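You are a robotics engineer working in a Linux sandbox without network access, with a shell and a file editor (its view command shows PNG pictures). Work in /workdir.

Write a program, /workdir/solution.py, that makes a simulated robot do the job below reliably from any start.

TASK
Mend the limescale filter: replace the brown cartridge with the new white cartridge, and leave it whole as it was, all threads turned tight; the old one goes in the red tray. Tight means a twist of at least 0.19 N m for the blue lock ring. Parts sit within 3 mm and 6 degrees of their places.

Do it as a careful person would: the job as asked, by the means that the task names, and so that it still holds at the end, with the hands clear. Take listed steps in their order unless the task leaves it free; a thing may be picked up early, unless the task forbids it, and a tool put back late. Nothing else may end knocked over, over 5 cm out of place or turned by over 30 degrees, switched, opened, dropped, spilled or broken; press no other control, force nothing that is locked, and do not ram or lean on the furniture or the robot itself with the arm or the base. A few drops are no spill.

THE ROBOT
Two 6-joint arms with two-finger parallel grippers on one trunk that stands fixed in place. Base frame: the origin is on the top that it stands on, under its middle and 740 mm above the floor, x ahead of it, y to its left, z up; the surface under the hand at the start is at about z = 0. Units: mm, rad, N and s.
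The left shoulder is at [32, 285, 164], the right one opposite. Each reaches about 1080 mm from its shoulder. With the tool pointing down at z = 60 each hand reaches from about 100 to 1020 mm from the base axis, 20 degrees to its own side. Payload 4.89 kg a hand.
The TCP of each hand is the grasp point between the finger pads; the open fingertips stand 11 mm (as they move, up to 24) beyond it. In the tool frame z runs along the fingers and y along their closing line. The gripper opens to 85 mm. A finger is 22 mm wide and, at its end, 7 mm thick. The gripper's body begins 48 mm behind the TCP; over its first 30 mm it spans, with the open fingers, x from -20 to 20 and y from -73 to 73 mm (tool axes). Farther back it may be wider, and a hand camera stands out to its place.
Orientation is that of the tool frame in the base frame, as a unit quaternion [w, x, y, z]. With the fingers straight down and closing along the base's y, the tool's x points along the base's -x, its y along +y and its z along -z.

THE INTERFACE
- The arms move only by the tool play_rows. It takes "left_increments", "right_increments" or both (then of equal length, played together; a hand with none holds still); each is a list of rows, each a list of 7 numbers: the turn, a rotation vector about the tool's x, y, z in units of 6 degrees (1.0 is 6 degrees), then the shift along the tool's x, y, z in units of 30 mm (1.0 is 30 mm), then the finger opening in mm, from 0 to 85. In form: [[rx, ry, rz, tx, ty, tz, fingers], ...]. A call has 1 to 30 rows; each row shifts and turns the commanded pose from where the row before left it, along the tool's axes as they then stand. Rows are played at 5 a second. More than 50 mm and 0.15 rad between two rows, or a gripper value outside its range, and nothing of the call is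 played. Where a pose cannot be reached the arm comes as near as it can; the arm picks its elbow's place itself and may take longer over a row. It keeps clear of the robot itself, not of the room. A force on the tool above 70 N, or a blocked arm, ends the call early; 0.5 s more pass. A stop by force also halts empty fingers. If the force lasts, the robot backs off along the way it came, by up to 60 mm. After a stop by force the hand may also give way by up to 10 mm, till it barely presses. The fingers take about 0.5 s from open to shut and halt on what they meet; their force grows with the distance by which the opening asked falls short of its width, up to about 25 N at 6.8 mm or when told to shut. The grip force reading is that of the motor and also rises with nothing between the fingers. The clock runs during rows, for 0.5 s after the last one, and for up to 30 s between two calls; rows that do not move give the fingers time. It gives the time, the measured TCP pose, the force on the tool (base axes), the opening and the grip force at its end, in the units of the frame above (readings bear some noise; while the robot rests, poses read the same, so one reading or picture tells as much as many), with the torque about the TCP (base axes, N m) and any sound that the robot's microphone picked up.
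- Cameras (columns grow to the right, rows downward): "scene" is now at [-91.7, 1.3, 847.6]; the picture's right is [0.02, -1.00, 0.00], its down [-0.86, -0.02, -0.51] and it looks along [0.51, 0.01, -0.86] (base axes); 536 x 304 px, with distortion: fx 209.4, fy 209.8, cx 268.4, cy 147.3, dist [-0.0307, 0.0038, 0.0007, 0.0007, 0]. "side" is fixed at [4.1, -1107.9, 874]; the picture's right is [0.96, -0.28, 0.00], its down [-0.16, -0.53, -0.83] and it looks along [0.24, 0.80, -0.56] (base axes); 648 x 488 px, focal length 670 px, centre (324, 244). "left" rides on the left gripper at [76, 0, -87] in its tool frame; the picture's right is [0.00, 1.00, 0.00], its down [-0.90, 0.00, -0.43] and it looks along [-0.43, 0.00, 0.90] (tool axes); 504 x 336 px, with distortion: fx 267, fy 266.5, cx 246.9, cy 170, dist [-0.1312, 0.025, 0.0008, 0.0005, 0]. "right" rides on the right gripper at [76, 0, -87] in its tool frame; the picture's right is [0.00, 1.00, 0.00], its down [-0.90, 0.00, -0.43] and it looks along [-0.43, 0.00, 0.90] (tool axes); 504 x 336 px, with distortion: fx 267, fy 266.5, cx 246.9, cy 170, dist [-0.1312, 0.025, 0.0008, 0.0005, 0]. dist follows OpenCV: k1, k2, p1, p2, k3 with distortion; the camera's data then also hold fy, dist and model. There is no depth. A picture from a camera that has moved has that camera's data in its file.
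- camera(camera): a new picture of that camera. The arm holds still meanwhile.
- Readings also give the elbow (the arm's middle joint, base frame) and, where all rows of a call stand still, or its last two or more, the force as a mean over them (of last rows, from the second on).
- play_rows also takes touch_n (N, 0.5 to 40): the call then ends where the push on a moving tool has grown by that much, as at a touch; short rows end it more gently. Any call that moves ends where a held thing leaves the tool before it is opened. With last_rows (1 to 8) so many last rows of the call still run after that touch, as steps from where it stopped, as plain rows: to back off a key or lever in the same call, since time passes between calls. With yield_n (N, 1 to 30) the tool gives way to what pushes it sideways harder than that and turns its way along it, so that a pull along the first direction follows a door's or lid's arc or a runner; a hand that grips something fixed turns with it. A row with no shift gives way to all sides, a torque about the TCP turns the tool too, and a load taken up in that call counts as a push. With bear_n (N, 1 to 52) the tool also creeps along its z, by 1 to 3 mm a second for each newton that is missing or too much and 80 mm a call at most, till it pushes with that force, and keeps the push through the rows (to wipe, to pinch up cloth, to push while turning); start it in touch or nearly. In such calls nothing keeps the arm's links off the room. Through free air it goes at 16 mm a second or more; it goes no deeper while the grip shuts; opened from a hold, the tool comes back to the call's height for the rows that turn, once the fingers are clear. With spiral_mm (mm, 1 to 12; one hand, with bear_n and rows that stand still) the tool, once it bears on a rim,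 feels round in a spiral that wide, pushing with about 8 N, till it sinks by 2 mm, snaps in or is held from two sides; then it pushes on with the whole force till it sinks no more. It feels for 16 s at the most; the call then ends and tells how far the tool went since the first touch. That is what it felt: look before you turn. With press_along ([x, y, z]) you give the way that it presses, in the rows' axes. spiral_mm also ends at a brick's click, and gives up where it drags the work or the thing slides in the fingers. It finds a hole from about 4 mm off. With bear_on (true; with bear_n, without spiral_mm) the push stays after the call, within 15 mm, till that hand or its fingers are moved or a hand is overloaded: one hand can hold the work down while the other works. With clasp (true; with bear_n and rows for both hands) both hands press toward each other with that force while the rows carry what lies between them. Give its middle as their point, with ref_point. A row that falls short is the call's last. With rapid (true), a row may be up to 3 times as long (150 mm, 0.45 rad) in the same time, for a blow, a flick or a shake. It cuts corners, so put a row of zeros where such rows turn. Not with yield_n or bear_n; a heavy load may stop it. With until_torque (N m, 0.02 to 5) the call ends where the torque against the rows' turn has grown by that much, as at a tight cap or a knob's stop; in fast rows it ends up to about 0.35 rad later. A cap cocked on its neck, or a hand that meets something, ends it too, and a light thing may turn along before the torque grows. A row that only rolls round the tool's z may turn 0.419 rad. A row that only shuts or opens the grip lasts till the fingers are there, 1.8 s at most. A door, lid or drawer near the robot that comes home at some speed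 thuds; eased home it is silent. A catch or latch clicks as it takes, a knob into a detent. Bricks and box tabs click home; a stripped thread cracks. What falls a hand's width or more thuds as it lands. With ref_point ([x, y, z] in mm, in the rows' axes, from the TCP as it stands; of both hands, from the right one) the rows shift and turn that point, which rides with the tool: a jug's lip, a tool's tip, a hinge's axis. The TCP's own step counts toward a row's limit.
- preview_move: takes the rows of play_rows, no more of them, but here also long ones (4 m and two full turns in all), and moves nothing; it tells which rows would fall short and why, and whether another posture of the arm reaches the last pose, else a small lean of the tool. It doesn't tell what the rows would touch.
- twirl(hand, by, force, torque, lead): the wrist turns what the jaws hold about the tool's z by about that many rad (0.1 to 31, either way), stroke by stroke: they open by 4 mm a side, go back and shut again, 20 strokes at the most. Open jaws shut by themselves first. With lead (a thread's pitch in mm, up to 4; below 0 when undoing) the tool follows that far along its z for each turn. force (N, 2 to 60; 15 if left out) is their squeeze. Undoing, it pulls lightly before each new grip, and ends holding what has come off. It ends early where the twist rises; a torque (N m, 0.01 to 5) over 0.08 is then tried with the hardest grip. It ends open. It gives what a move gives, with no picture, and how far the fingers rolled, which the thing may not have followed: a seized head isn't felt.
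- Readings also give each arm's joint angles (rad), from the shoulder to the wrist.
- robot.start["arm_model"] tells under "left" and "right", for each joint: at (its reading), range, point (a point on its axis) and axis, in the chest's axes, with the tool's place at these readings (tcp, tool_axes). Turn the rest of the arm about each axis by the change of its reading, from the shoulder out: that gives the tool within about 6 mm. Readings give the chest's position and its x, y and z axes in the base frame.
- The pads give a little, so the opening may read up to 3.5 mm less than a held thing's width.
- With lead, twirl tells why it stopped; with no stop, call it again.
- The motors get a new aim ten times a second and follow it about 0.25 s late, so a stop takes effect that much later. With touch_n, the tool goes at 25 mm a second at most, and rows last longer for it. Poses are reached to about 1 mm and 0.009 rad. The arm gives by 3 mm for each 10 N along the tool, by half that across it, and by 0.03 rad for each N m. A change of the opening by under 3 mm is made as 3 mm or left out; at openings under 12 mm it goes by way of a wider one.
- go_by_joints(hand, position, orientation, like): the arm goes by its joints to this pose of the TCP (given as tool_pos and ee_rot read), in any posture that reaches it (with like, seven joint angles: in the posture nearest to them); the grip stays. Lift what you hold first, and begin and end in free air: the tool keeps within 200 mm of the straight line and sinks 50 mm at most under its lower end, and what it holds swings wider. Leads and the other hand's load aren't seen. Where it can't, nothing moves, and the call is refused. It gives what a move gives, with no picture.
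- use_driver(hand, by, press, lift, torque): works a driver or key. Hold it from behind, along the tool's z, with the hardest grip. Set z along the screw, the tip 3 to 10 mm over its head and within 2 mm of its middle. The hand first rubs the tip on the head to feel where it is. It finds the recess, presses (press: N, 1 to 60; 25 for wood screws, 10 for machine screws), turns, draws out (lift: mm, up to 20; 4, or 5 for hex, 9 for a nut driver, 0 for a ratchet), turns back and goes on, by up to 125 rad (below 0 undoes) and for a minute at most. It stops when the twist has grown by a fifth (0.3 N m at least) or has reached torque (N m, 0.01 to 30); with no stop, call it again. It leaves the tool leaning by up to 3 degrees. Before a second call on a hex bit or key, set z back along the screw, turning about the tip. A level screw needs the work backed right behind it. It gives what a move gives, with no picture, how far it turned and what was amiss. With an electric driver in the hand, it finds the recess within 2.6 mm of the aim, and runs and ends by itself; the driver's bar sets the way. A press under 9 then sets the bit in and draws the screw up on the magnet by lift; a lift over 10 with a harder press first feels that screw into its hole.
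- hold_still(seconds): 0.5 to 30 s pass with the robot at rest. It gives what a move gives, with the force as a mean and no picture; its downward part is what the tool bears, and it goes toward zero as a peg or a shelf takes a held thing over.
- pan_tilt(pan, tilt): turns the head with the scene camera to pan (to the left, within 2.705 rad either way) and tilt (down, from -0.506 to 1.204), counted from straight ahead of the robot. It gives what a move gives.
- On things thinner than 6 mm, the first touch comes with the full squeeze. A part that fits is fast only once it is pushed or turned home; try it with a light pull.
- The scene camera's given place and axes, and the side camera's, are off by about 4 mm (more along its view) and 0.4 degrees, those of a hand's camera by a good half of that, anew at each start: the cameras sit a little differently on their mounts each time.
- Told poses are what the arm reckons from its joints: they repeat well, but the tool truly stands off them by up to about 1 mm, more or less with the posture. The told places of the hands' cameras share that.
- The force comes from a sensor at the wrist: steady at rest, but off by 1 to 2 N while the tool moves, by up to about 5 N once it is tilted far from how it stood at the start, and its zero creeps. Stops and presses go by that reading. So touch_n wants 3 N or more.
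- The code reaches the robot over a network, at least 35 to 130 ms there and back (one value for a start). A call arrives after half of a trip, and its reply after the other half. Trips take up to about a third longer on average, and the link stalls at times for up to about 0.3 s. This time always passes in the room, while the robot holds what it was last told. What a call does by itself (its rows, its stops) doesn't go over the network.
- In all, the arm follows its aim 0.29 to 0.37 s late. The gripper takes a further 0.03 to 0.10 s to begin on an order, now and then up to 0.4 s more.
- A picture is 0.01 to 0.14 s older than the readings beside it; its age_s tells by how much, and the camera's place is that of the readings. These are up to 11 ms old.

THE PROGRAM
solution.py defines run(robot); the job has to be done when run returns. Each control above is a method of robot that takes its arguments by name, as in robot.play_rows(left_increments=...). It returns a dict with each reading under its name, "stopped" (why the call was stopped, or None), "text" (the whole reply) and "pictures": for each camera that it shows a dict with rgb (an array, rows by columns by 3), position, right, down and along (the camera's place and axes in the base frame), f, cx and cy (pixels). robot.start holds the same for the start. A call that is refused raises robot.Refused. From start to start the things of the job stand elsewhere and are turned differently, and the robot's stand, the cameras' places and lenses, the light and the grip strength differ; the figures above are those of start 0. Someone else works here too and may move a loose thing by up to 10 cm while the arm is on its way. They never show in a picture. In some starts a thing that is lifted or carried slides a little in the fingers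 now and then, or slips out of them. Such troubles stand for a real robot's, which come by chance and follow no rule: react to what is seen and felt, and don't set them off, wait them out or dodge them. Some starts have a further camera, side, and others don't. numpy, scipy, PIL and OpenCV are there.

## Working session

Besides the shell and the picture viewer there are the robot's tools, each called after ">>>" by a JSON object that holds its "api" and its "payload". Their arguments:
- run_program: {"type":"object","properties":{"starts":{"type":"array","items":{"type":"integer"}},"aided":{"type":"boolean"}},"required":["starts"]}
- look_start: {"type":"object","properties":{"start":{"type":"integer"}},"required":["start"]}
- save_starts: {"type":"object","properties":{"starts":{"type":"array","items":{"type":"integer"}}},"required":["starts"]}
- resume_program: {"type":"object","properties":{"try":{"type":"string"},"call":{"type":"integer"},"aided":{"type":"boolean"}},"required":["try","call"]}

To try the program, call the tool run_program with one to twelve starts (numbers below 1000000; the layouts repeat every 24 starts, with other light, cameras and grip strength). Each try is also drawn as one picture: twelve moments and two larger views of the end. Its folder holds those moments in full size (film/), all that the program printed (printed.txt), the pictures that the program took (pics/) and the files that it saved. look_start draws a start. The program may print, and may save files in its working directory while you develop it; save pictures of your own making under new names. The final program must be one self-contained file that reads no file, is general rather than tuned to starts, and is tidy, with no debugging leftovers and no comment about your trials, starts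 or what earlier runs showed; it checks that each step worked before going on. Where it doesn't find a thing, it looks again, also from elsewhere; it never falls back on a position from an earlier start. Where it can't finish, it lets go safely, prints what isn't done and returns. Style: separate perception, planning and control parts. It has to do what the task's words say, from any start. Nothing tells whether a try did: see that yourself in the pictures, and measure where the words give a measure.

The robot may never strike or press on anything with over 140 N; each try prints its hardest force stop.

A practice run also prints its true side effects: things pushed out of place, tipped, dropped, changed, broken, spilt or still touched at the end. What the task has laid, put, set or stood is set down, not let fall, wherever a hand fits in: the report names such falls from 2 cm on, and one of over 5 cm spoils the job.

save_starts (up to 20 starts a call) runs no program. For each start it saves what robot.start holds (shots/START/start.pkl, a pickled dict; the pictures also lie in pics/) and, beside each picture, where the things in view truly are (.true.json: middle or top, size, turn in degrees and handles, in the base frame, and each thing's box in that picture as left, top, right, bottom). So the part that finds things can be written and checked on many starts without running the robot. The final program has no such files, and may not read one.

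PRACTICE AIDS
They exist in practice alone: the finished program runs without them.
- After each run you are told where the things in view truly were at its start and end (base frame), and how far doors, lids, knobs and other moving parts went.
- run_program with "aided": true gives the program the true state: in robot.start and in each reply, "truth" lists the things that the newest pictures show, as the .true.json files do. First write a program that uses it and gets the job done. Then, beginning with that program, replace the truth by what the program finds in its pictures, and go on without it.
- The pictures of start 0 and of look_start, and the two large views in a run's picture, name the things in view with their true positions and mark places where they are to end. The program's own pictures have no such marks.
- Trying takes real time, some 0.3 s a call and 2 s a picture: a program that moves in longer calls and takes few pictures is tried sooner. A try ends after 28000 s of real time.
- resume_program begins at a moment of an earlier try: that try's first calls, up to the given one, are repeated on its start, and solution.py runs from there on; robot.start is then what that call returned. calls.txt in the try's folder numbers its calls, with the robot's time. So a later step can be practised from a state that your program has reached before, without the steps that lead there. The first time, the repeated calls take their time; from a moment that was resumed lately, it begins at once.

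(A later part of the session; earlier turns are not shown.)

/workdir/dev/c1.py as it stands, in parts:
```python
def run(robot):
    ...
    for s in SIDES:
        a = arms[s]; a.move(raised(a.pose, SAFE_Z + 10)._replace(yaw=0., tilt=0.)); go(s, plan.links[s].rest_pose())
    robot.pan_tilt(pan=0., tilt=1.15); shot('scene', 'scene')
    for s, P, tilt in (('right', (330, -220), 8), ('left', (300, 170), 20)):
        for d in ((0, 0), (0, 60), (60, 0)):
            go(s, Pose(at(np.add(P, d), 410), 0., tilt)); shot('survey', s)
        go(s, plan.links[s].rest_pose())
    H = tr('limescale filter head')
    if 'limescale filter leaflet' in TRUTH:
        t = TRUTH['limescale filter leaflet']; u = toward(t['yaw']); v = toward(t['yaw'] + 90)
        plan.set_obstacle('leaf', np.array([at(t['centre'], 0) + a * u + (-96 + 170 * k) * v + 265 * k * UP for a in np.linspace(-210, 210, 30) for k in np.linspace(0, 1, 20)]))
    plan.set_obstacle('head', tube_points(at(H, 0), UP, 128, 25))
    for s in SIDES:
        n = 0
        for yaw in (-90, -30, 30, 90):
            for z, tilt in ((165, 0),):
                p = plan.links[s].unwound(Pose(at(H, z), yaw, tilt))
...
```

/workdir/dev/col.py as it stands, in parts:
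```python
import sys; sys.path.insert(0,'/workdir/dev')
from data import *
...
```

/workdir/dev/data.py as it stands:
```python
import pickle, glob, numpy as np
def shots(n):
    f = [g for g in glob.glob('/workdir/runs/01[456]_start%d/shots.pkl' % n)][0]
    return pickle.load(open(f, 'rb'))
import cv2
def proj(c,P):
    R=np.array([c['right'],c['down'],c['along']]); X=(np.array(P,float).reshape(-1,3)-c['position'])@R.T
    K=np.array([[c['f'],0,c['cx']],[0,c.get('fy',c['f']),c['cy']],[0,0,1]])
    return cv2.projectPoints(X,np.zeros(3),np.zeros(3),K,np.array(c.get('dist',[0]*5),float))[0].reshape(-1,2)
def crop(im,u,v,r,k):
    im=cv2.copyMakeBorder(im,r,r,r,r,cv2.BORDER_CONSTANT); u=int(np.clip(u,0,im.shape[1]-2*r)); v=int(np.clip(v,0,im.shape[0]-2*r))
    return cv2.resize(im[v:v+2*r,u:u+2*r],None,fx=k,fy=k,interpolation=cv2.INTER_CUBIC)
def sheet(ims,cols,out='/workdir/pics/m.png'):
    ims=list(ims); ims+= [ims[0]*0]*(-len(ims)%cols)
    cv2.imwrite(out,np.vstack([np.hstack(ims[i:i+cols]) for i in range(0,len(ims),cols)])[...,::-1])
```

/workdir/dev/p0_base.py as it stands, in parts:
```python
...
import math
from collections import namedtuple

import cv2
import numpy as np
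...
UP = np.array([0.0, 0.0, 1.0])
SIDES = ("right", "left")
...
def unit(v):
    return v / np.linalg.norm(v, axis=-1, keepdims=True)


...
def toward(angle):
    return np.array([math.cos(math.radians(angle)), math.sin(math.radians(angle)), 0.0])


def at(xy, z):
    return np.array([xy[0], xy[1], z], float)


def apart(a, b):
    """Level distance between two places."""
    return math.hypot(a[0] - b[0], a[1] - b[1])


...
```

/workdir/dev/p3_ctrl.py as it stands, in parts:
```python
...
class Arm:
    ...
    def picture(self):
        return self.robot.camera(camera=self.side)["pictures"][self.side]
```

View /workdir/pics/m.png

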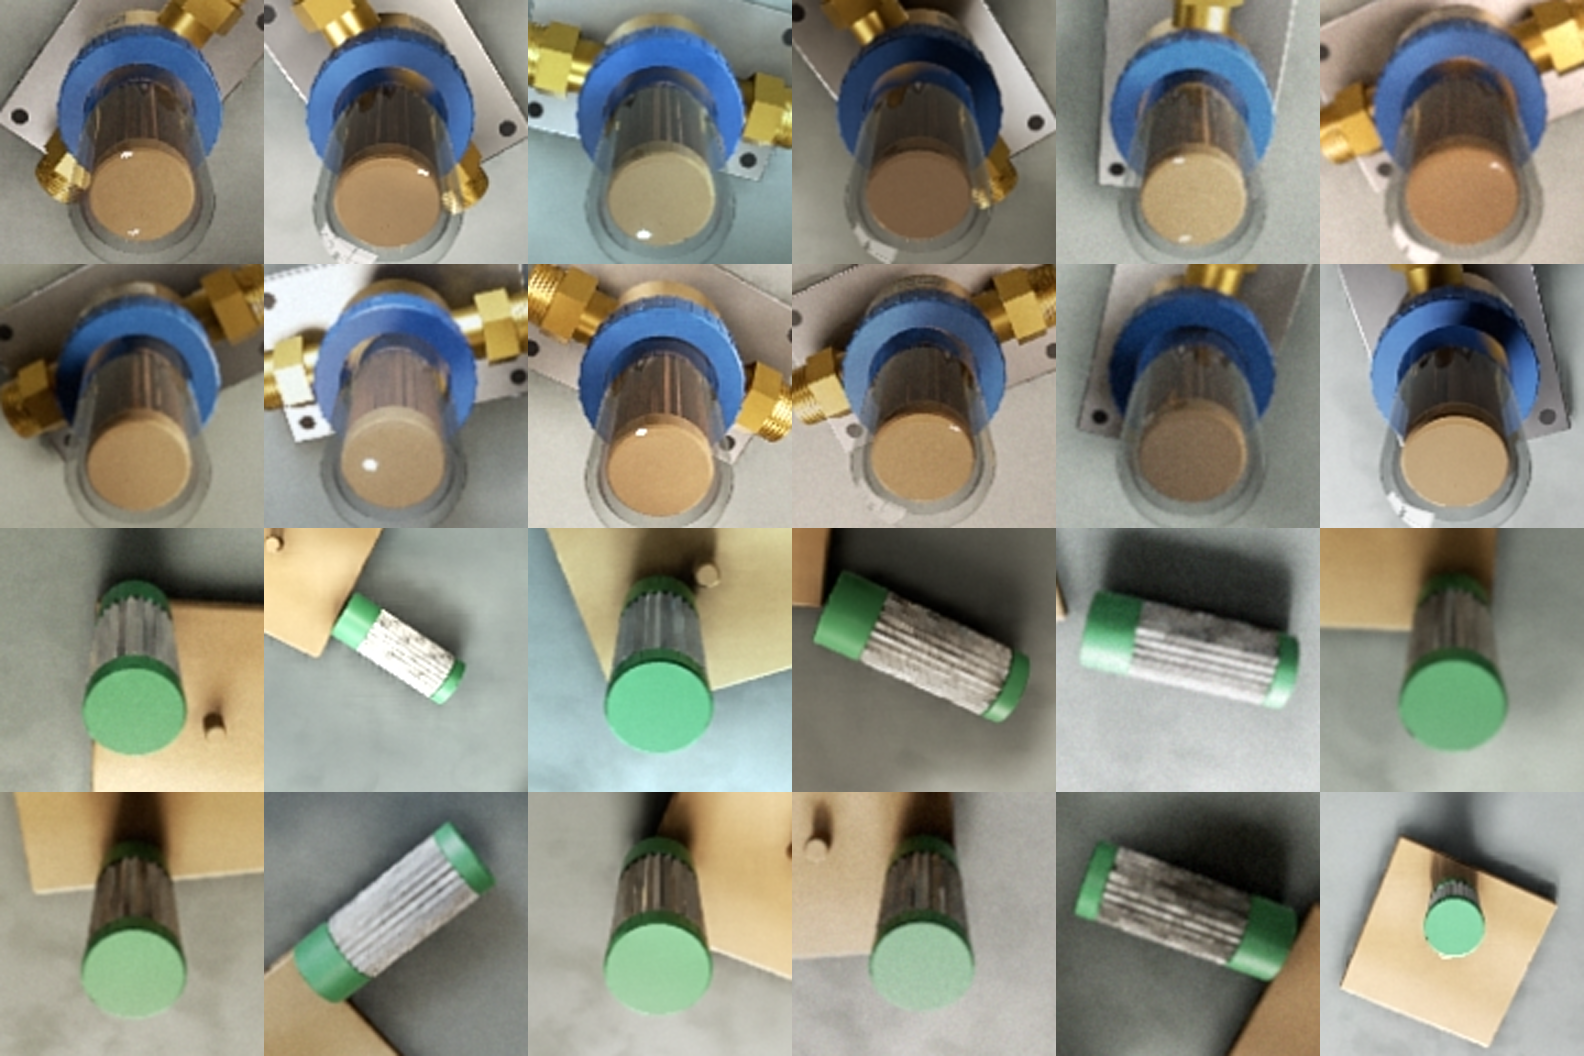

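```bash
cd /workdir && cat > dev/p1a_cam.py <<'E'


# ======================================================================================
# Perception
# ======================================================================================

class View:
    """A picture with its camera. `mount` corrects a hand camera's place (mm) and turn (degrees)."""

    def __init__(self, picture, mount=None, on_hand=True):
        self.rgb = np.asarray(picture["rgb"], np.float32)
        self.height, self.width = self.rgb.shape[:2]
        self.focal = np.array([picture["f"], picture.get("fy", picture["f"])])
        self.centre = np.array([picture["cx"], picture["cy"]])
        self.dist = np.array(picture.get("dist", np.zeros(5)), float)
        u, _, vt = np.linalg.svd(np.array([picture[key] for key in ("right", "down", "along")], float))
        self._told = np.array(picture["position"], float), u @ vt
        self.set_mount(np.zeros(6) if mount is None else mount)
        self.clear = np.ones((self.height, self.width), bool)
        if on_hand:
            rows, columns = np.mgrid[:self.height, :self.width]
            x, y = np.abs(columns - self.centre[0]) / self.focal[0], (rows - self.centre[1]) / self.focal[1]
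            self.clear = ~((y > 0.12) & (x > 0.27) & (x < 0.33 + 1.5 * y)) & (y < 0.58)

    def set_mount(self, mount):
        place, axes = self._told
        self.place = place + mount[:3] @ axes
        self.axes = Rotation.from_rotvec(np.radians(mount[3:])).as_matrix() @ axes

    def project(self, points):
        local = (np.asarray(points) - self.place) @ self.axes.T
        depth = np.maximum(local[..., 2], 1e-3)
        x, y = np.clip(local[..., 0] / depth, -1.8, 1.8), np.clip(local[..., 1] / depth, -1.8, 1.8)
        k1, k2, p1, p2, k3 = self.dist
        r2 = x * x + y * y
        gain = 1 + r2 * (k1 + r2 * (k2 + r2 * k3))
        return np.stack([x * gain + 2 * p1 * x * y + p2 * (r2 + 2 * x * x),
                         y * gain + 2 * p2 * x * y + p1 * (r2 + 2 * y * y)], -1) * self.focal + self.centre

    def rays(self, pixels):
        pixels = np.asarray(pixels, float)
        flat = cv2.undistortPointsIter(((pixels - self.centre) / self.focal).reshape(-1, 1, 2), np.eye(3), self.dist,
                                       None, None, (cv2.TERM_CRITERIA_COUNT, 20, 0)).reshape(pixels.shape)
        return np.concatenate([flat, np.ones_like(flat[..., :1])], -1) @ self.axes

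    def on_level(self, pixels, z):
        """Where the pixels' rays meet the level plane at this height."""
        rays = self.rays(pixels)
        return self.place + rays * (z - self.place[2]) / np.minimum(rays[..., 2:], -1e-3)

    def sample(self, image, pixels):
        """Values of an image of this view at the pixels (an array of rows); 0 outside."""
        return cv2.remap(np.asarray(image, np.float32), pixels.astype(np.float32), None, cv2.INTER_LINEAR)

    def shows(self, points):
        pixels = self.project(np.reshape(points, (1, -1, 3)))
        return self.sample(self.clear, pixels)[0] > 0.99


def stereo_points(view, others, top=340.0):
    """Places of the textured spots of a view, by matching it to two others on level planes."""
    def grey(v):
        return cv2.GaussianBlur(np.log(v.rgb.mean(2) + 12), (0, 0), 0.8)

    def box(image):
        return cv2.blur(image, (7, 7))

    step = 8
    grid = np.stack(np.meshgrid(np.arange(0, view.width, step), np.arange(0, view.height, step)), -1) + (step - 1) / 2
    size = (grid.shape[1] * step, grid.shape[0] * step)
    base = max(apart(view.place, other.place) for other in others)
    near, far = 1 / (view.place[2] - top), 1 / (view.place[2] + 40)
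    levels = view.place[2] - 1 / np.linspace(far, near, int((near - far) * base * view.focal[0] / 0.8))
    a = grey(view)
    mean_a = box(a)
    var_a = box(a * a) - mean_a ** 2
    images = [(other, grey(other), cv2.erode(other.clear.astype(np.float32), np.ones((9, 9)), borderValue=0))
              for other in others]
    rays = view.rays(grid)
    scores = np.empty((len(levels), view.height, view.width), np.float32)
    for i, z in enumerate(levels):
        points = view.place + rays * (z - view.place[2]) / np.minimum(rays[..., 2:], -0.05)
        match = []
        for other, image, clear in images:
            pixels = cv2.resize(other.project(points).astype(np.float32), size)[:view.height, :view.width]
            b = other.sample(image, pixels)
            mean_b = box(b)
            match.append(2 * (box(a * b) - mean_a * mean_b) / (var_a + box(b * b) - mean_b ** 2 + 1e-4)
                         * (other.sample(clear, pixels) > 0.99))
        scores[i] = np.min(match, 0)
    best, score = scores.argmax(0), scores.max(0)
    rival = np.where(np.abs(np.arange(len(levels))[:, None, None] - best) > 4, scores, -1).max(0)
    good = (score > 0.75) & (1 - rival > 2.0 * (1 - score) + 0.08) & (best < len(levels) - 1)
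    good &= cv2.erode(view.clear.astype(np.uint8), np.ones((17, 17)), borderValue=0) > 0
    patches = np.where(good, best, -1).astype(np.int16)
    cv2.filterSpeckles(patches, -1, 40, 1)
    rows, columns = np.nonzero(patches >= 0)
    return view.on_level(np.column_stack([columns, rows]), levels[best[rows, columns]][:, None])
E
cat > dev/t_st.py <<'E'
import sys,time; sys.path.insert(0,'/workdir/dev')
from data import *
for f in ('p0_base','p1a_cam'): exec(open('/workdir/dev/%s.py'%f).read())
ims=[]
for n in [int(a) for a in sys.argv[1:]]:
    S=shots(n); V=[View(s['pic']) for s in S if s['tag']=='survey']; t=time.time()
    P=np.vstack([stereo_points(V[i],[V[j] for j in range(i//3*3,i//3*3+3) if j!=i]) for i in (0,3)])
    print(n,len(P),time.time()-t)
    im=np.zeros((400,520,3),np.uint8); P=P[np.argsort(P[:,2])]
    def px(p): return (int(260-p[1]*.38),int(330-p[0]*.38))
    col=cv2.applyColorMap(np.clip(P[:,2]/300*255+20,0,255).astype(np.uint8)[:,None],cv2.COLORMAP_TURBO)[:,0,::-1]
    for p,c in zip(P,col):
        u,v=px(p)
        if 0<=u<520 and 0<=v<400: cv2.circle(im,(u,v),1 if p[2]>25 else 0,tuple(int(x) for x in c),-1)
    T=S[-1]['truth']
    if 'limescale filter leaflet' in T:
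        t=T['limescale filter leaflet']; u=toward(t['yaw']); v=toward(t['yaw']+90)
        cv2.polylines(im,[np.array([px(at(t['centre'],0)+a*u+b*v) for a,b in((-210,-96),(210,-96),(210,96),(-210,96))])],True,(255,255,255))
    cv2.putText(im,str(n),(5,15),0,.5,(255,255,255)); ims.append(im)
sheet(ims,3)
E
python3 dev/t_st.py 0 1 4 9 11 14
```

```text
0 39483 1.0386505126953125
1 42156 0.8712000846862793
4 31591 0.8441991806030273
9 33496 0.854442834854126
11 34908 0.9488921165466309
14 29659 0.789741039276123
```

View /workdir/pics/m.png

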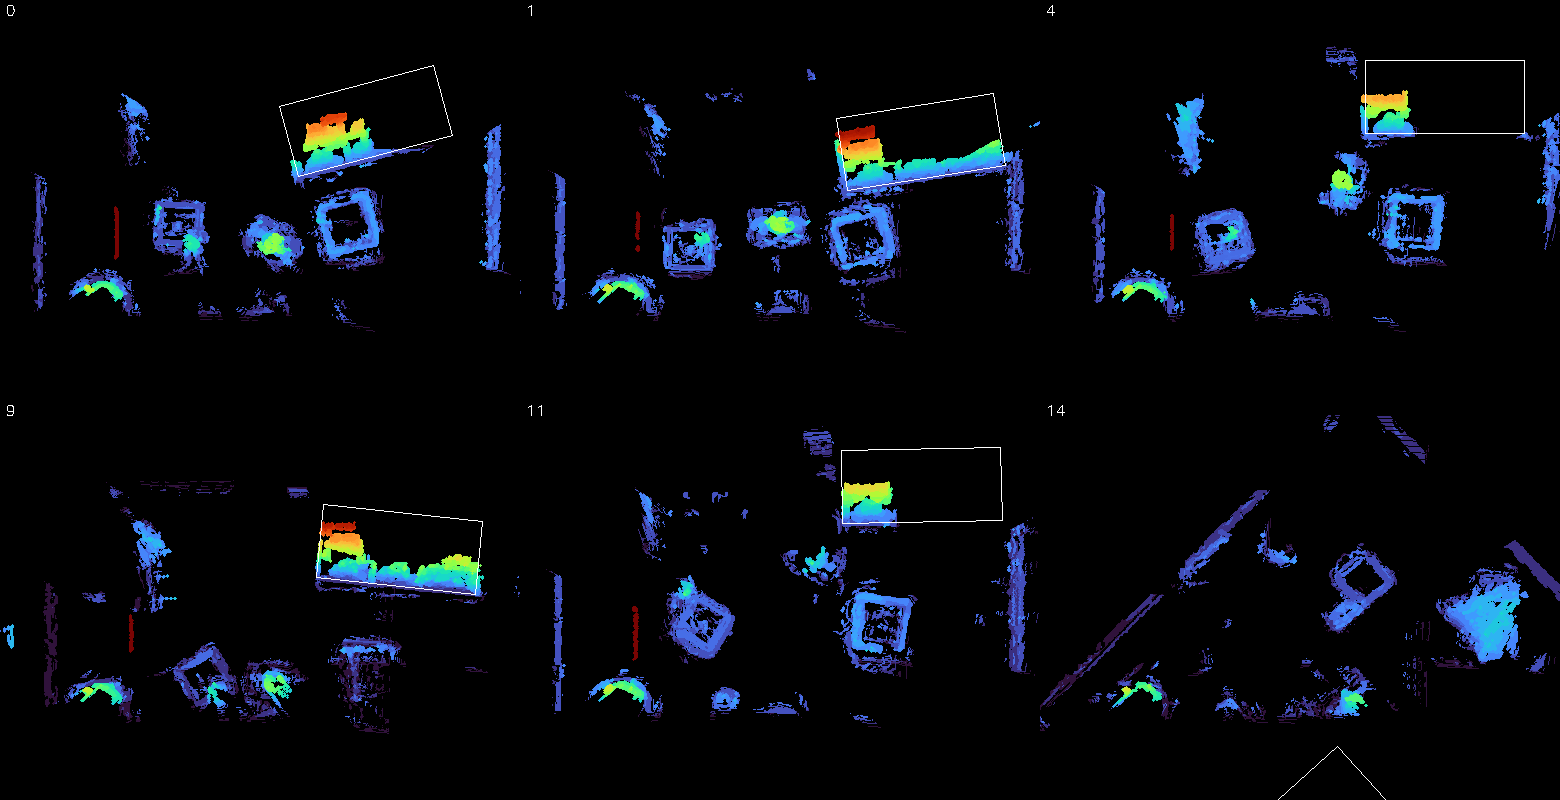

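```bash
cd /workdir && python3 - <<'E'
s=open('dev/p1a_cam.py').read()
s=s.replace('''    def set_mount(self, mount):''','''    @cached_property
    def _chroma(self):
        """Log ratios of red and of blue to green, counted from the picture's grey."""
        logs = np.log(cv2.GaussianBlur(self.rgb, (0, 0), 0.6) + 8)
        ratios = logs[..., ::2] - logs[..., 1:2]
        lit = ratios[self.clear & (self.rgb[..., 1] > 60)]
        grey = np.array([0.0, -0.06])
        for spread in (0.3, 0.15, 0.08):
            near = lit[np.abs(lit - grey).max(1) < spread]
            grey = np.median(near, 0) if len(near) > 500 else grey
        return np.moveaxis(ratios - np.clip(grey, (-0.15, -0.18), (0.1, 0.08)), 2, 0)

    def tint(self, colour):
        """How surely each pixel has this colour, from 0 to 1."""
        return np.clip(0.5 + np.min(COLOURS[colour](*self._chroma), 0) / 0.12, 0, 1) * self.clear

    def set_mount(self, mount):''')
s=s.replace('''class View:''','''# Margins, all positive inside the colour, over the log ratios red/green and blue/green.
COLOURS = {"blue": lambda r, b: (b - r - 0.3, b - 0.17),
           "green": lambda r, b: (-r - b - 0.15, -r - 0.06, 0.03 - b),
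           "red": lambda r, b: (r - 0.45, r + 2 * b + 0.1),
           "brown": lambda r, b: (r - b - 0.24, r - 0.03, b + 0.6),
           "brass": lambda r, b: (-b - 0.4, r + 0.05, 0.5 - r)}


class View:''')
open('dev/p1a_cam.py','w').write(s)
s=open('dev/p0_base.py').read()
s=s.replace("from collections import namedtuple\n","from collections import namedtuple\nfrom functools import cached_property\n")
open('dev/p0_base.py','w').write(s)
E
cat > dev/p1b_fit.py <<'E'


# A part is seen by its coloured bands, given along its axis from its foot. `faces` tells which of a
# band's two end faces lie open to view.
Band = namedtuple("Band", "colour radius start end faces")
Sighting = namedtuple("Sighting", "foot axis support")

RING_BANDS = (Band("blue", 28.8, 0.0, 18.0, (True, True)),)
WHITE_BANDS = (Band("green", 14.0, 0.0, 16.0, (True, False)), Band("green", 14.0, 69.0, 76.0, (False, True)))
BROWN_BANDS = (Band("brown", 14.0, 69.0, 76.0, (False, True)),)


def across(axis):
    """Two unit vectors square to the axis and to each other."""
    u = unit(np.cross(axis, (1.0, 0.0, 0.0) if abs(axis[0]) < 0.8 else UP))
    return u, np.cross(axis, u)


def outline(view, foot, axis, band):
    """Points on the band's visible border, as offsets from the foot, and their outward normals in the picture."""
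    u, v = across(axis)
    turn = np.linspace(0, 2 * np.pi, 48, endpoint=False)[:, None]
    radial, tangent = np.cos(turn) * u + np.sin(turn) * v, np.cos(turn) * v - np.sin(turn) * u
    points, tangents = [], []
    for level, sense, is_open in ((band.start, -1, band.faces[0]), (band.end, 1, band.faces[1])):
        rim = level * axis + band.radius * radial
        sight = unit(view.place - foot - rim)
        wall = np.sum(radial * sight, 1)
        face_shows = sense * sight[0] @ axis > 0
        keep = wall < 0 if face_shows and is_open else wall > (0.3 if face_shows else 0.0)
        if face_shows and not is_open and abs(sight[0] @ axis) > 0.6:
            continue
        points.append(rim[keep])
        tangents.append(tangent[keep])
    sight = view.place - foot
    level_sight = sight - axis * (sight @ axis)
    reach = np.linalg.norm(level_sight)
    if reach > max(1.5 * band.radius, 0.5 * abs(sight @ axis)):
        front, lean = level_sight / reach, band.radius / reach
        for sense in (-1, 1):
            edge = band.radius * (lean * front + sense * math.sqrt(1 - lean ** 2) * np.cross(axis, front))
            levels = np.arange(band.start + 1.5, band.end - 1, 1.5)[:, None]
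            points.append(edge + levels * axis)
            tangents.append(np.tile(axis, (len(levels), 1)))
    points, tangents = np.vstack(points), np.vstack(tangents)
    pixels = view.project(foot + points)
    normals = unit(view.project(foot + points + 0.1 * tangents) - pixels)[:, ::-1] * (1, -1)
    middle = view.project(foot + axis * (band.start + band.end) / 2)
    return points, normals * np.sign(np.sum(normals * (pixels - middle), 1))[:, None]


def find_edges(view, tint, pixels, normals, reach):
    """Along each normal, the offset (pixels) at which the colour ends, and whether it plainly does."""
    steps = np.arange(-reach - 3.0, reach + 3.01, 0.5)
    lines = pixels[:, None] + steps[:, None] * normals[:, None]
    colour = view.sample(tint, lines)
    sums = np.cumsum(colour, 1)
    drop = (2 * sums[:, 6:-6] - sums[:, :-12] - sums[:, 12:]) / 6 - 0.01 * np.abs(steps[6:-6])
    rough = steps[6:-6][drop.argmax(1)]
    near = np.arange(-3.0, 3.01, 0.25)
    for _ in range(2):
        lines = pixels[:, None] + (rough[:, None] + near)[..., None] * normals[:, None]
        profile = view.sample(view.rgb, lines)
        inside, outside = profile[:, 1:5].mean(1), profile[:, -5:-1].mean(1)
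        contrast = inside - outside
        share = np.sum((profile - outside[:, None]) * contrast[:, None], 2) / (np.sum(contrast ** 2, 1)[:, None] + 1)
        rough = rough + 0.25 * np.clip(share[:, 4:-4], 0, 1).sum(1) - 2.125
    return rough, (drop.max(1) > 0.4) & (view.sample(view.clear, lines).min(1) > 0.99)


def fit_bands(views, bands, layout, guess, spread, reaches=(7, 4, 2, 2)):
    """Fits a part's outline to the pictures.

    `layout` turns the unknowns into the part's foot and axis; `spread` tells how far each unknown is
    likely to lie from its guess. Returns the unknowns and the share of the outline found in the worst view.
    """
    guess = np.array(guess, float)
    unknowns, support = guess, 0.0
    tints = [{colour: view.tint(colour) for colour in {band.colour for band in bands}} for view in views]
    for reach in reaches:
        foot, axis = layout(unknowns)
        found, totals = [], []
        for view, tint in zip(views, tints):
            parts = []
            for band in bands:
                points, normals = outline(view, foot, axis, band)
                if len(points):
                    pixels = view.project(foot + points)
                    offsets, plain = find_edges(view, tint[band.colour], pixels, normals, reach)
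                    parts.append((points, normals, np.sum(pixels * normals, 1) + offsets, plain))
            points, normals, targets, plain = (np.concatenate(column) for column in zip(*parts))
            found.append((view, points[plain], normals[plain], targets[plain]))
            totals.append(len(points))

        def misses(trial):
            new_foot, new_axis = layout(trial)
            moved = [new_foot + points + np.cross(np.cross(axis, new_axis), points) for _, points, _, _ in found]
            return [np.sum(view.project(points) * normals, 1) - targets
                    for points, (view, _, normals, targets) in zip(moved, found)]

        def residuals(trial):
            edges = np.concatenate(misses(trial))
            return np.concatenate([edges / (1 + (edges / (0.35 * reach)) ** 2) ** 0.4, (trial - guess) / spread])

        unknowns = least_squares(residuals, unknowns, x_scale=spread, max_nfev=12).x
        support = min(np.sum(np.abs(miss) < 1.0) / total for miss, total in zip(misses(unknowns), totals))
    return unknowns, support
E
cat > dev/t_cal.py <<'E'
import sys,time; sys.path.insert(0,'/workdir/dev')
from data import *
for f in ('p0_base','p1a_cam','p1b_fit'): exec(open('/workdir/dev/%s.py'%f).read())
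np.set_printoptions(precision=2,suppress=True,linewidth=170)
def draw(v,foot,axis,bands,r=60,k=3):
    c=v.project(foot+axis*(bands[0].start+bands[-1].end)/2).astype(int); im=crop(v.rgb.astype(np.uint8),c[0],c[1],r,k)
    for b in bands:
        p,nn=outline(v,foot,axis,b); px=v.project(foot+p); o,pl=find_edges(v,v.tint(b.colour),px,nn,2)
        for q,e,g in zip(px,px+o[:,None]*nn,pl):
            cv2.circle(im,tuple(((q-c+r+.5)*k).astype(int)),1,(255,255,0),-1)
            if g: cv2.circle(im,tuple(((e-c+r+.5)*k).astype(int)),1,(255,0,0),-1)
    return im
if __name__=='__main__':
  ims=[]
  for n in range(24):
    S=shots(n); H=np.array(S[-1]['truth']['blue lock ring']['centre']); out=[]
    for side in SIDES:
        V=[View(s['pic']) for s in S if s['tag']=='ring' and s['cam']==side]
        for bands,z in((RING_BANDS,42.6),(BROWN_BANDS,42.)):
            E=[];sup=[]
            for v in V:
                x,q=fit_bands([v],bands,lambda x:(at(x,z),UP),H[:2],np.array([20,20.])); E.append(x); sup.append(q)
            E=np.array(E); A=[]
            for v in V:
                r=unit(v.axes[0,:2]); A.append(np.c_[np.eye(2),np.array([[r[0],-r[1]],[r[1],r[0]]])])
            sol,res,_,_=np.linalg.lstsq(np.vstack(A),E.ravel(),rcond=None)
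            out.append('%s e%s rms %.2f s%.2f'%(sol[:2]-H[:2],sol[2:],np.sqrt(res[0]/8),min(sup)))
        if side=='right' and n%2==0: ims.append(draw(V[-1],at(sol[:2]+A[-1][:,2:]@sol[2:],42.3),UP,RING_BANDS+BROWN_BANDS))
    print(n,' | '.join(out))
  sheet(ims,4)
E
python3 dev/t_cal.py
```

```text
0 [0.55 0.11] e[1.37 0.87] rms 0.04 s0.60 | [0.68 0.16] e[1.44 2.17] rms 0.09 s0.54 | [0.34 0.22] e[ 0.   -1.91] rms 0.21 s0.60 | [0.32 0.11] e[ 0.24 -0.49] rms 0.17 s0.60
1 [0.21 0.01] e[ 0.13 -0.08] rms 0.08 s0.52 | [ 0.27 -0.1 ] e[0.14 1.93] rms 0.19 s0.50 | [ 0.73 -0.03] e[-0.41 -1.91] rms 0.08 s0.54 | [ 0.73 -0.02] e[-0.64 -2.23] rms 0.18 s0.62
2 [0.02 0.  ] e[-2.56  0.44] rms 0.25 s0.48 | [ 0.21 -0.1 ] e[-2.05  0.07] rms 0.11 s0.60 | [0.5  0.24] e[0.35 1.12] rms 0.16 s0.56 | [0.58 0.14] e[0.39 1.12] rms 0.18 s0.77
3 [-0.38 -1.06] e[2.38 4.13] rms 0.22 s0.40 | [0.83 0.03] e[1.75 5.68] rms 1.41 s0.21 | [-0.01 -0.84] e[-2.1  -1.42] rms 0.35 s0.44 | [ 0.16 -0.48] e[-2.37 -1.67] rms 0.28 s0.52
4 [ 0.4  -0.34] e[0.22 2.57] rms 0.12 s0.65 | [ 0.49 -0.23] e[0.06 3.14] rms 0.18 s0.56 | [ 0.92 -0.43] e[-1.65  1.03] rms 0.18 s0.52 | [ 1.05 -0.1 ] e[-1.69  0.35] rms 0.26 s0.56
5 [0.06 1.09] e[0.25 0.24] rms 0.22 s0.48 | [-0.12  0.73] e[ 0.25 -0.35] rms 0.10 s0.60 | [0.6  1.07] e[ 1.66 -2.2 ] rms 0.17 s0.44 | [0.53 0.79] e[ 1.33 -3.18] rms 0.20 s0.52
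6 [ 0.19 -0.13] e[0.62 1.22] rms 0.18 s0.48 | [ 0.18 -0.28] e[0.67 2.32] rms 0.15 s0.46 | [ 0.73 -0.27] e[-1.56  1.51] rms 0.24 s0.56 | [ 0.66 -0.36] e[-0.88  2.31] rms 0.14 s0.65
7 [-0.25  0.25] e[ 2.29 -1.89] rms 0.11 s0.58 | [-0.18  0.23] e[ 2.16 -0.7 ] rms 0.17 s0.56 | [-0.17  0.39] e[0.75 1.14] rms 0.07 s0.40 | [-0.37  0.4 ] e[0.79 3.27] rms 0.15 s0.48
8 [-0.53  0.29] e[ 1.04 -1.09] rms 0.10 s0.46 | [-0.04  0.35] e[0.78 0.1 ] rms 0.19 s0.65 | [0.12 0.16] e[0.1  0.43] rms 0.12 s0.54 | [0.36 0.21] e[0.2  0.84] rms 0.28 s0.67
9 [0.08 0.97] e[-4.64  1.13] rms 0.61 s0.25 | [-0.01 -0.1 ] e[-3.43  3.51] rms 0.14 s0.58 | [ 0.32 -0.2 ] e[-1.12  0.41] rms 0.24 s0.52 | [ 0.41 -0.21] e[-0.88  0.4 ] rms 0.19 s0.67
10 [-0.44 -1.36] e[2.12 2.03] rms 0.54 s0.38 | [-0.33 -0.46] e[ 2.34 -0.16] rms 0.27 s0.50 | [ 0.1 -0.7] e[-0.41  0.48] rms 0.36 s0.44 | [-0.15 -0.09] e[-0.58  1.06] rms 0.14 s0.56
11 [ 0.58 -0.03] e[-0.16 -1.05] rms 0.04 s0.52 | [ 0.66 -0.03] e[0.08 1.58] rms 0.25 s0.46 | [ 0.39 -0.64] e[-0.59 -0.7 ] rms 0.23 s0.40 | [ 0.87 -0.69] e[-0.49 -1.99] rms 0.13 s0.48
12 [ 0.24 -0.02] e[1.25 2.15] rms 0.14 s0.52 | [ 0.34 -0.08] e[1.23 2.68] rms 0.17 s0.56 | [ 1.31 -0.27] e[-0.31 -0.52] rms 0.18 s0.50 | [ 1.03 -0.38] e[-0.25  0.01] rms 0.18 s0.58
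13 [0.85 0.2 ] e[-1.59 -0.45] rms 0.11 s0.52 | [1.24 0.24] e[-1.51  0.29] rms 0.16 s0.62 | [0.84 0.24] e[-0.17  0.02] rms 0.20 s0.48 | [0.91 0.28] e[-0.09  1.53] rms 0.22 s0.54
14 [-0.02 -0.1 ] e[-1.61 -0.83] rms 0.16 s0.48 | [-0.02  0.14] e[-1.91  1.35] rms 0.28 s0.38 | [-0.16 -0.27] e[-1.01 -0.51] rms 0.14 s0.58 | [-0.37 -0.18] e[-1.29 -0.03] rms 0.02 s0.56
15 [0.01 0.55] e[-2.13  2.98] rms 0.12 s0.50 | [0.13 0.38] e[-2.    4.03] rms 0.17 s0.60 | [ 0.21 -0.77] e[-0.34  1.53] rms 0.33 s0.25 | [0.61 0.05] e[-0.63  2.  ] rms 0.22 s0.60
16 [0.56 0.41] e[-0.85 -1.58] rms 0.15 s0.54 | [0.62 0.21] e[-0.76 -1.49] rms 0.24 s0.58 | [ 1.01 -0.18] e[-0.81  1.4 ] rms 0.32 s0.35 | [0.84 0.02] e[-1.1   1.44] rms 0.23 s0.56
17 [0.29 0.48] e[-1.7  -0.61] rms 0.10 s0.50 | [0.73 0.36] e[-1.57  1.23] rms 0.17 s0.48 | [ 0.19 -0.32] e[-0.58 -1.05] rms 0.26 s0.44 | [ 0.2  -0.25] e[-0.37 -0.19] rms 0.18 s0.54
18 [-0.53 -0.35] e[-0.68  0.57] rms 0.21 s0.42 | [-0.43 -0.01] e[-1.11  2.99] rms 0.13 s0.48 | [-0.67  0.21] e[-1.17  0.46] rms 0.17 s0.48 | [-0.95  0.37] e[-1.35  1.32] rms 0.15 s0.62
19 [0.08 0.02] e[1.25 1.67] rms 0.13 s0.44 | [ 0.24 -0.1 ] e[1.4  3.12] rms 0.11 s0.44 | [ 0.2  -0.24] e[-2.24  0.59] rms 0.12 s0.60 | [ 0.13 -0.34] e[-1.9   1.37] rms 0.13 s0.52
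20 [0.51 0.44] e[-2.23 -1.66] rms 0.16 s0.60 | [0.74 0.25] e[-2.07 -0.87] rms 0.11 s0.58 | [ 1.28 -0.45] e[-0.44  2.17] rms 0.16 s0.42 | [ 1.12 -0.39] e[-0.3  2.3] rms 0.15 s0.77
21 [ 0.61 -0.21] e[1.94 3.51] rms 0.02 s0.46 | [ 0.46 -0.45] e[2.11 4.03] rms 0.14 s0.52 | [ 0.99 -0.25] e[ 1.2  -2.35] rms 0.18 s0.56 | [ 0.73 -0.28] e[ 1.35 -1.71] rms 0.17 s0.50
22 [-0.11 -0.34] e[-2.39  0.14] rms 0.17 s0.50 | [ 0.24 -0.15] e[-2.44 -0.15] rms 0.28 s0.65 | [0.45 0.39] e[-0.57  2.31] rms 0.36 s0.40 | [0.66 0.42] e[-0.06  0.96] rms 0.29 s0.71
23 [0.05 0.35] e[1.32 1.52] rms 0.14 s0.46 | [0.2  0.23] e[1.27 3.78] rms 0.19 s0.52 | [0.37 0.67] e[-0.62 -3.4 ] rms 0.30 s0.40 | [0.37 0.3 ] e[-0.33 -4.06] rms 0.19 s0.56
```

View /workdir/pics/m.png

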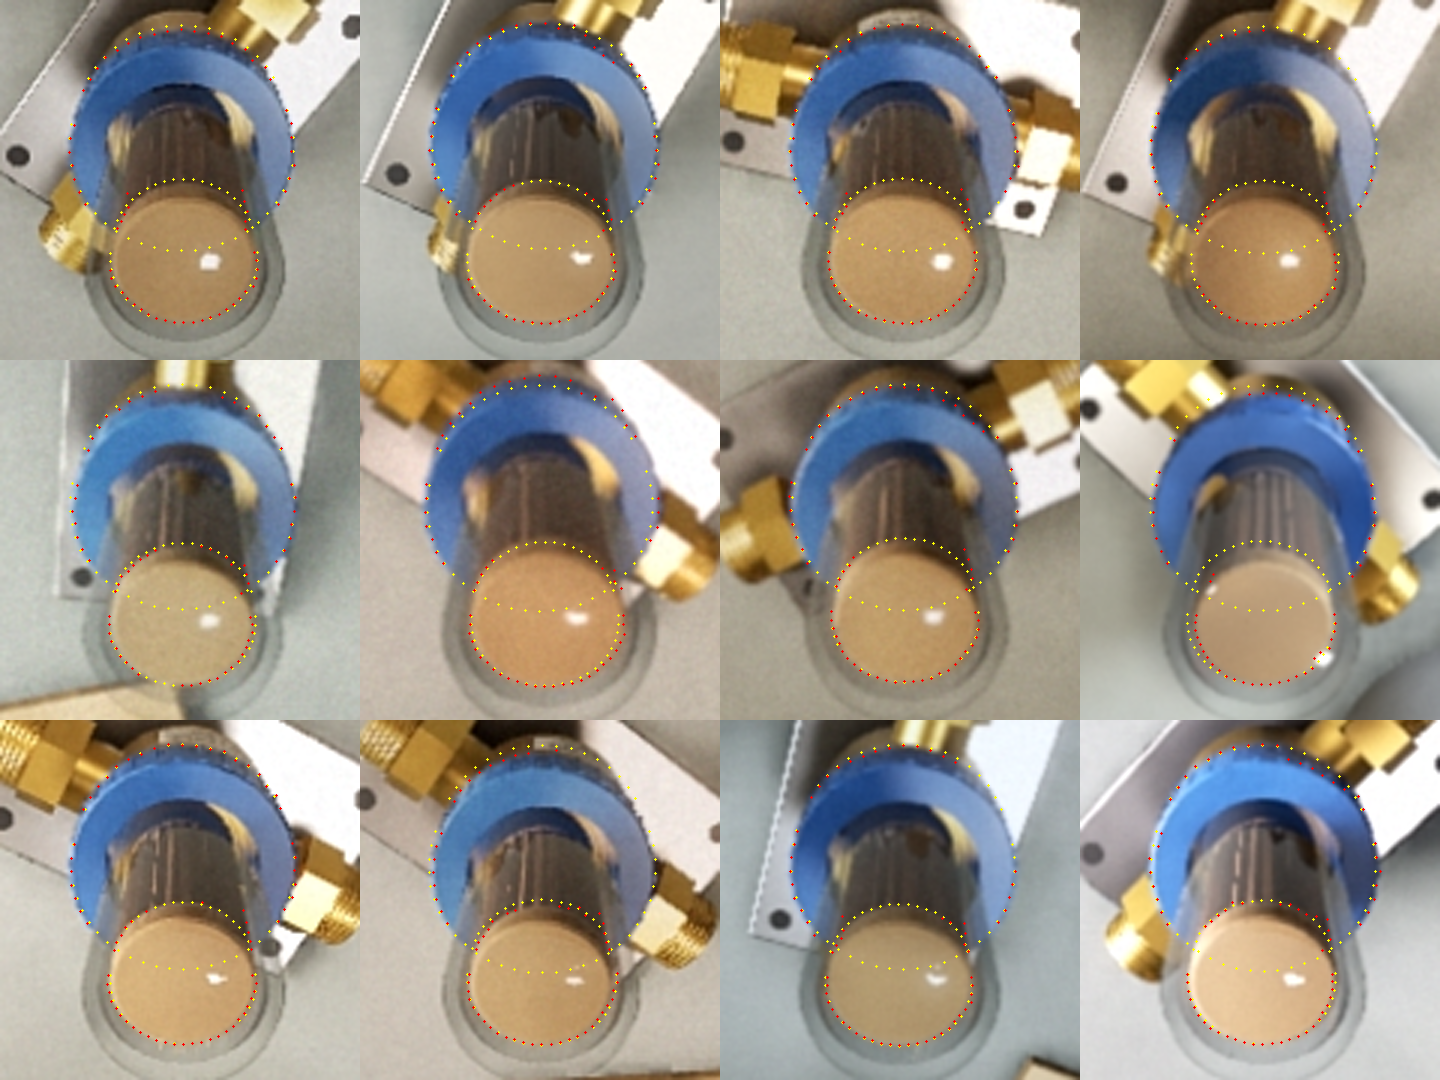

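```bash
cd /workdir && cat > dev/t_h.py <<'E'
import sys,time; sys.path.insert(0,'/workdir/dev')
from data import *
for f in ('p0_base','p1a_cam','p1b_fit'): exec(open('/workdir/dev/%s.py'%f).read())
ims=[]
g=np.stack(np.meshgrid(np.arange(-75,75,.5),np.arange(-55,55,.5)),-1)
for n in range(24):
    S=shots(n); t=S[-1]['truth']['limescale filter head']; s=[s for s in S if s['tag']=='ring'][(n*3)%8]; v=View(s['pic'])
    P=at(t['centre'],4)+g[...,:1]*toward(t['yaw'])+g[...,1:]*toward(t['yaw']+90)
    ims.append(v.sample(v.rgb,v.project(P)).astype(np.uint8))
ims.append(np.mean(ims,0).astype(np.uint8))
sheet(ims,5); print(t)
E
python3 dev/t_h.py
```

```text
{'name': 'limescale filter head', 'centre': [238.0, 82.0, 29.0], 'size': [120.0, 80.0, 58.0], 'yaw': -135.0, 'tilt': 0, 'foot_top_z': [0.0, 58.0]}
```

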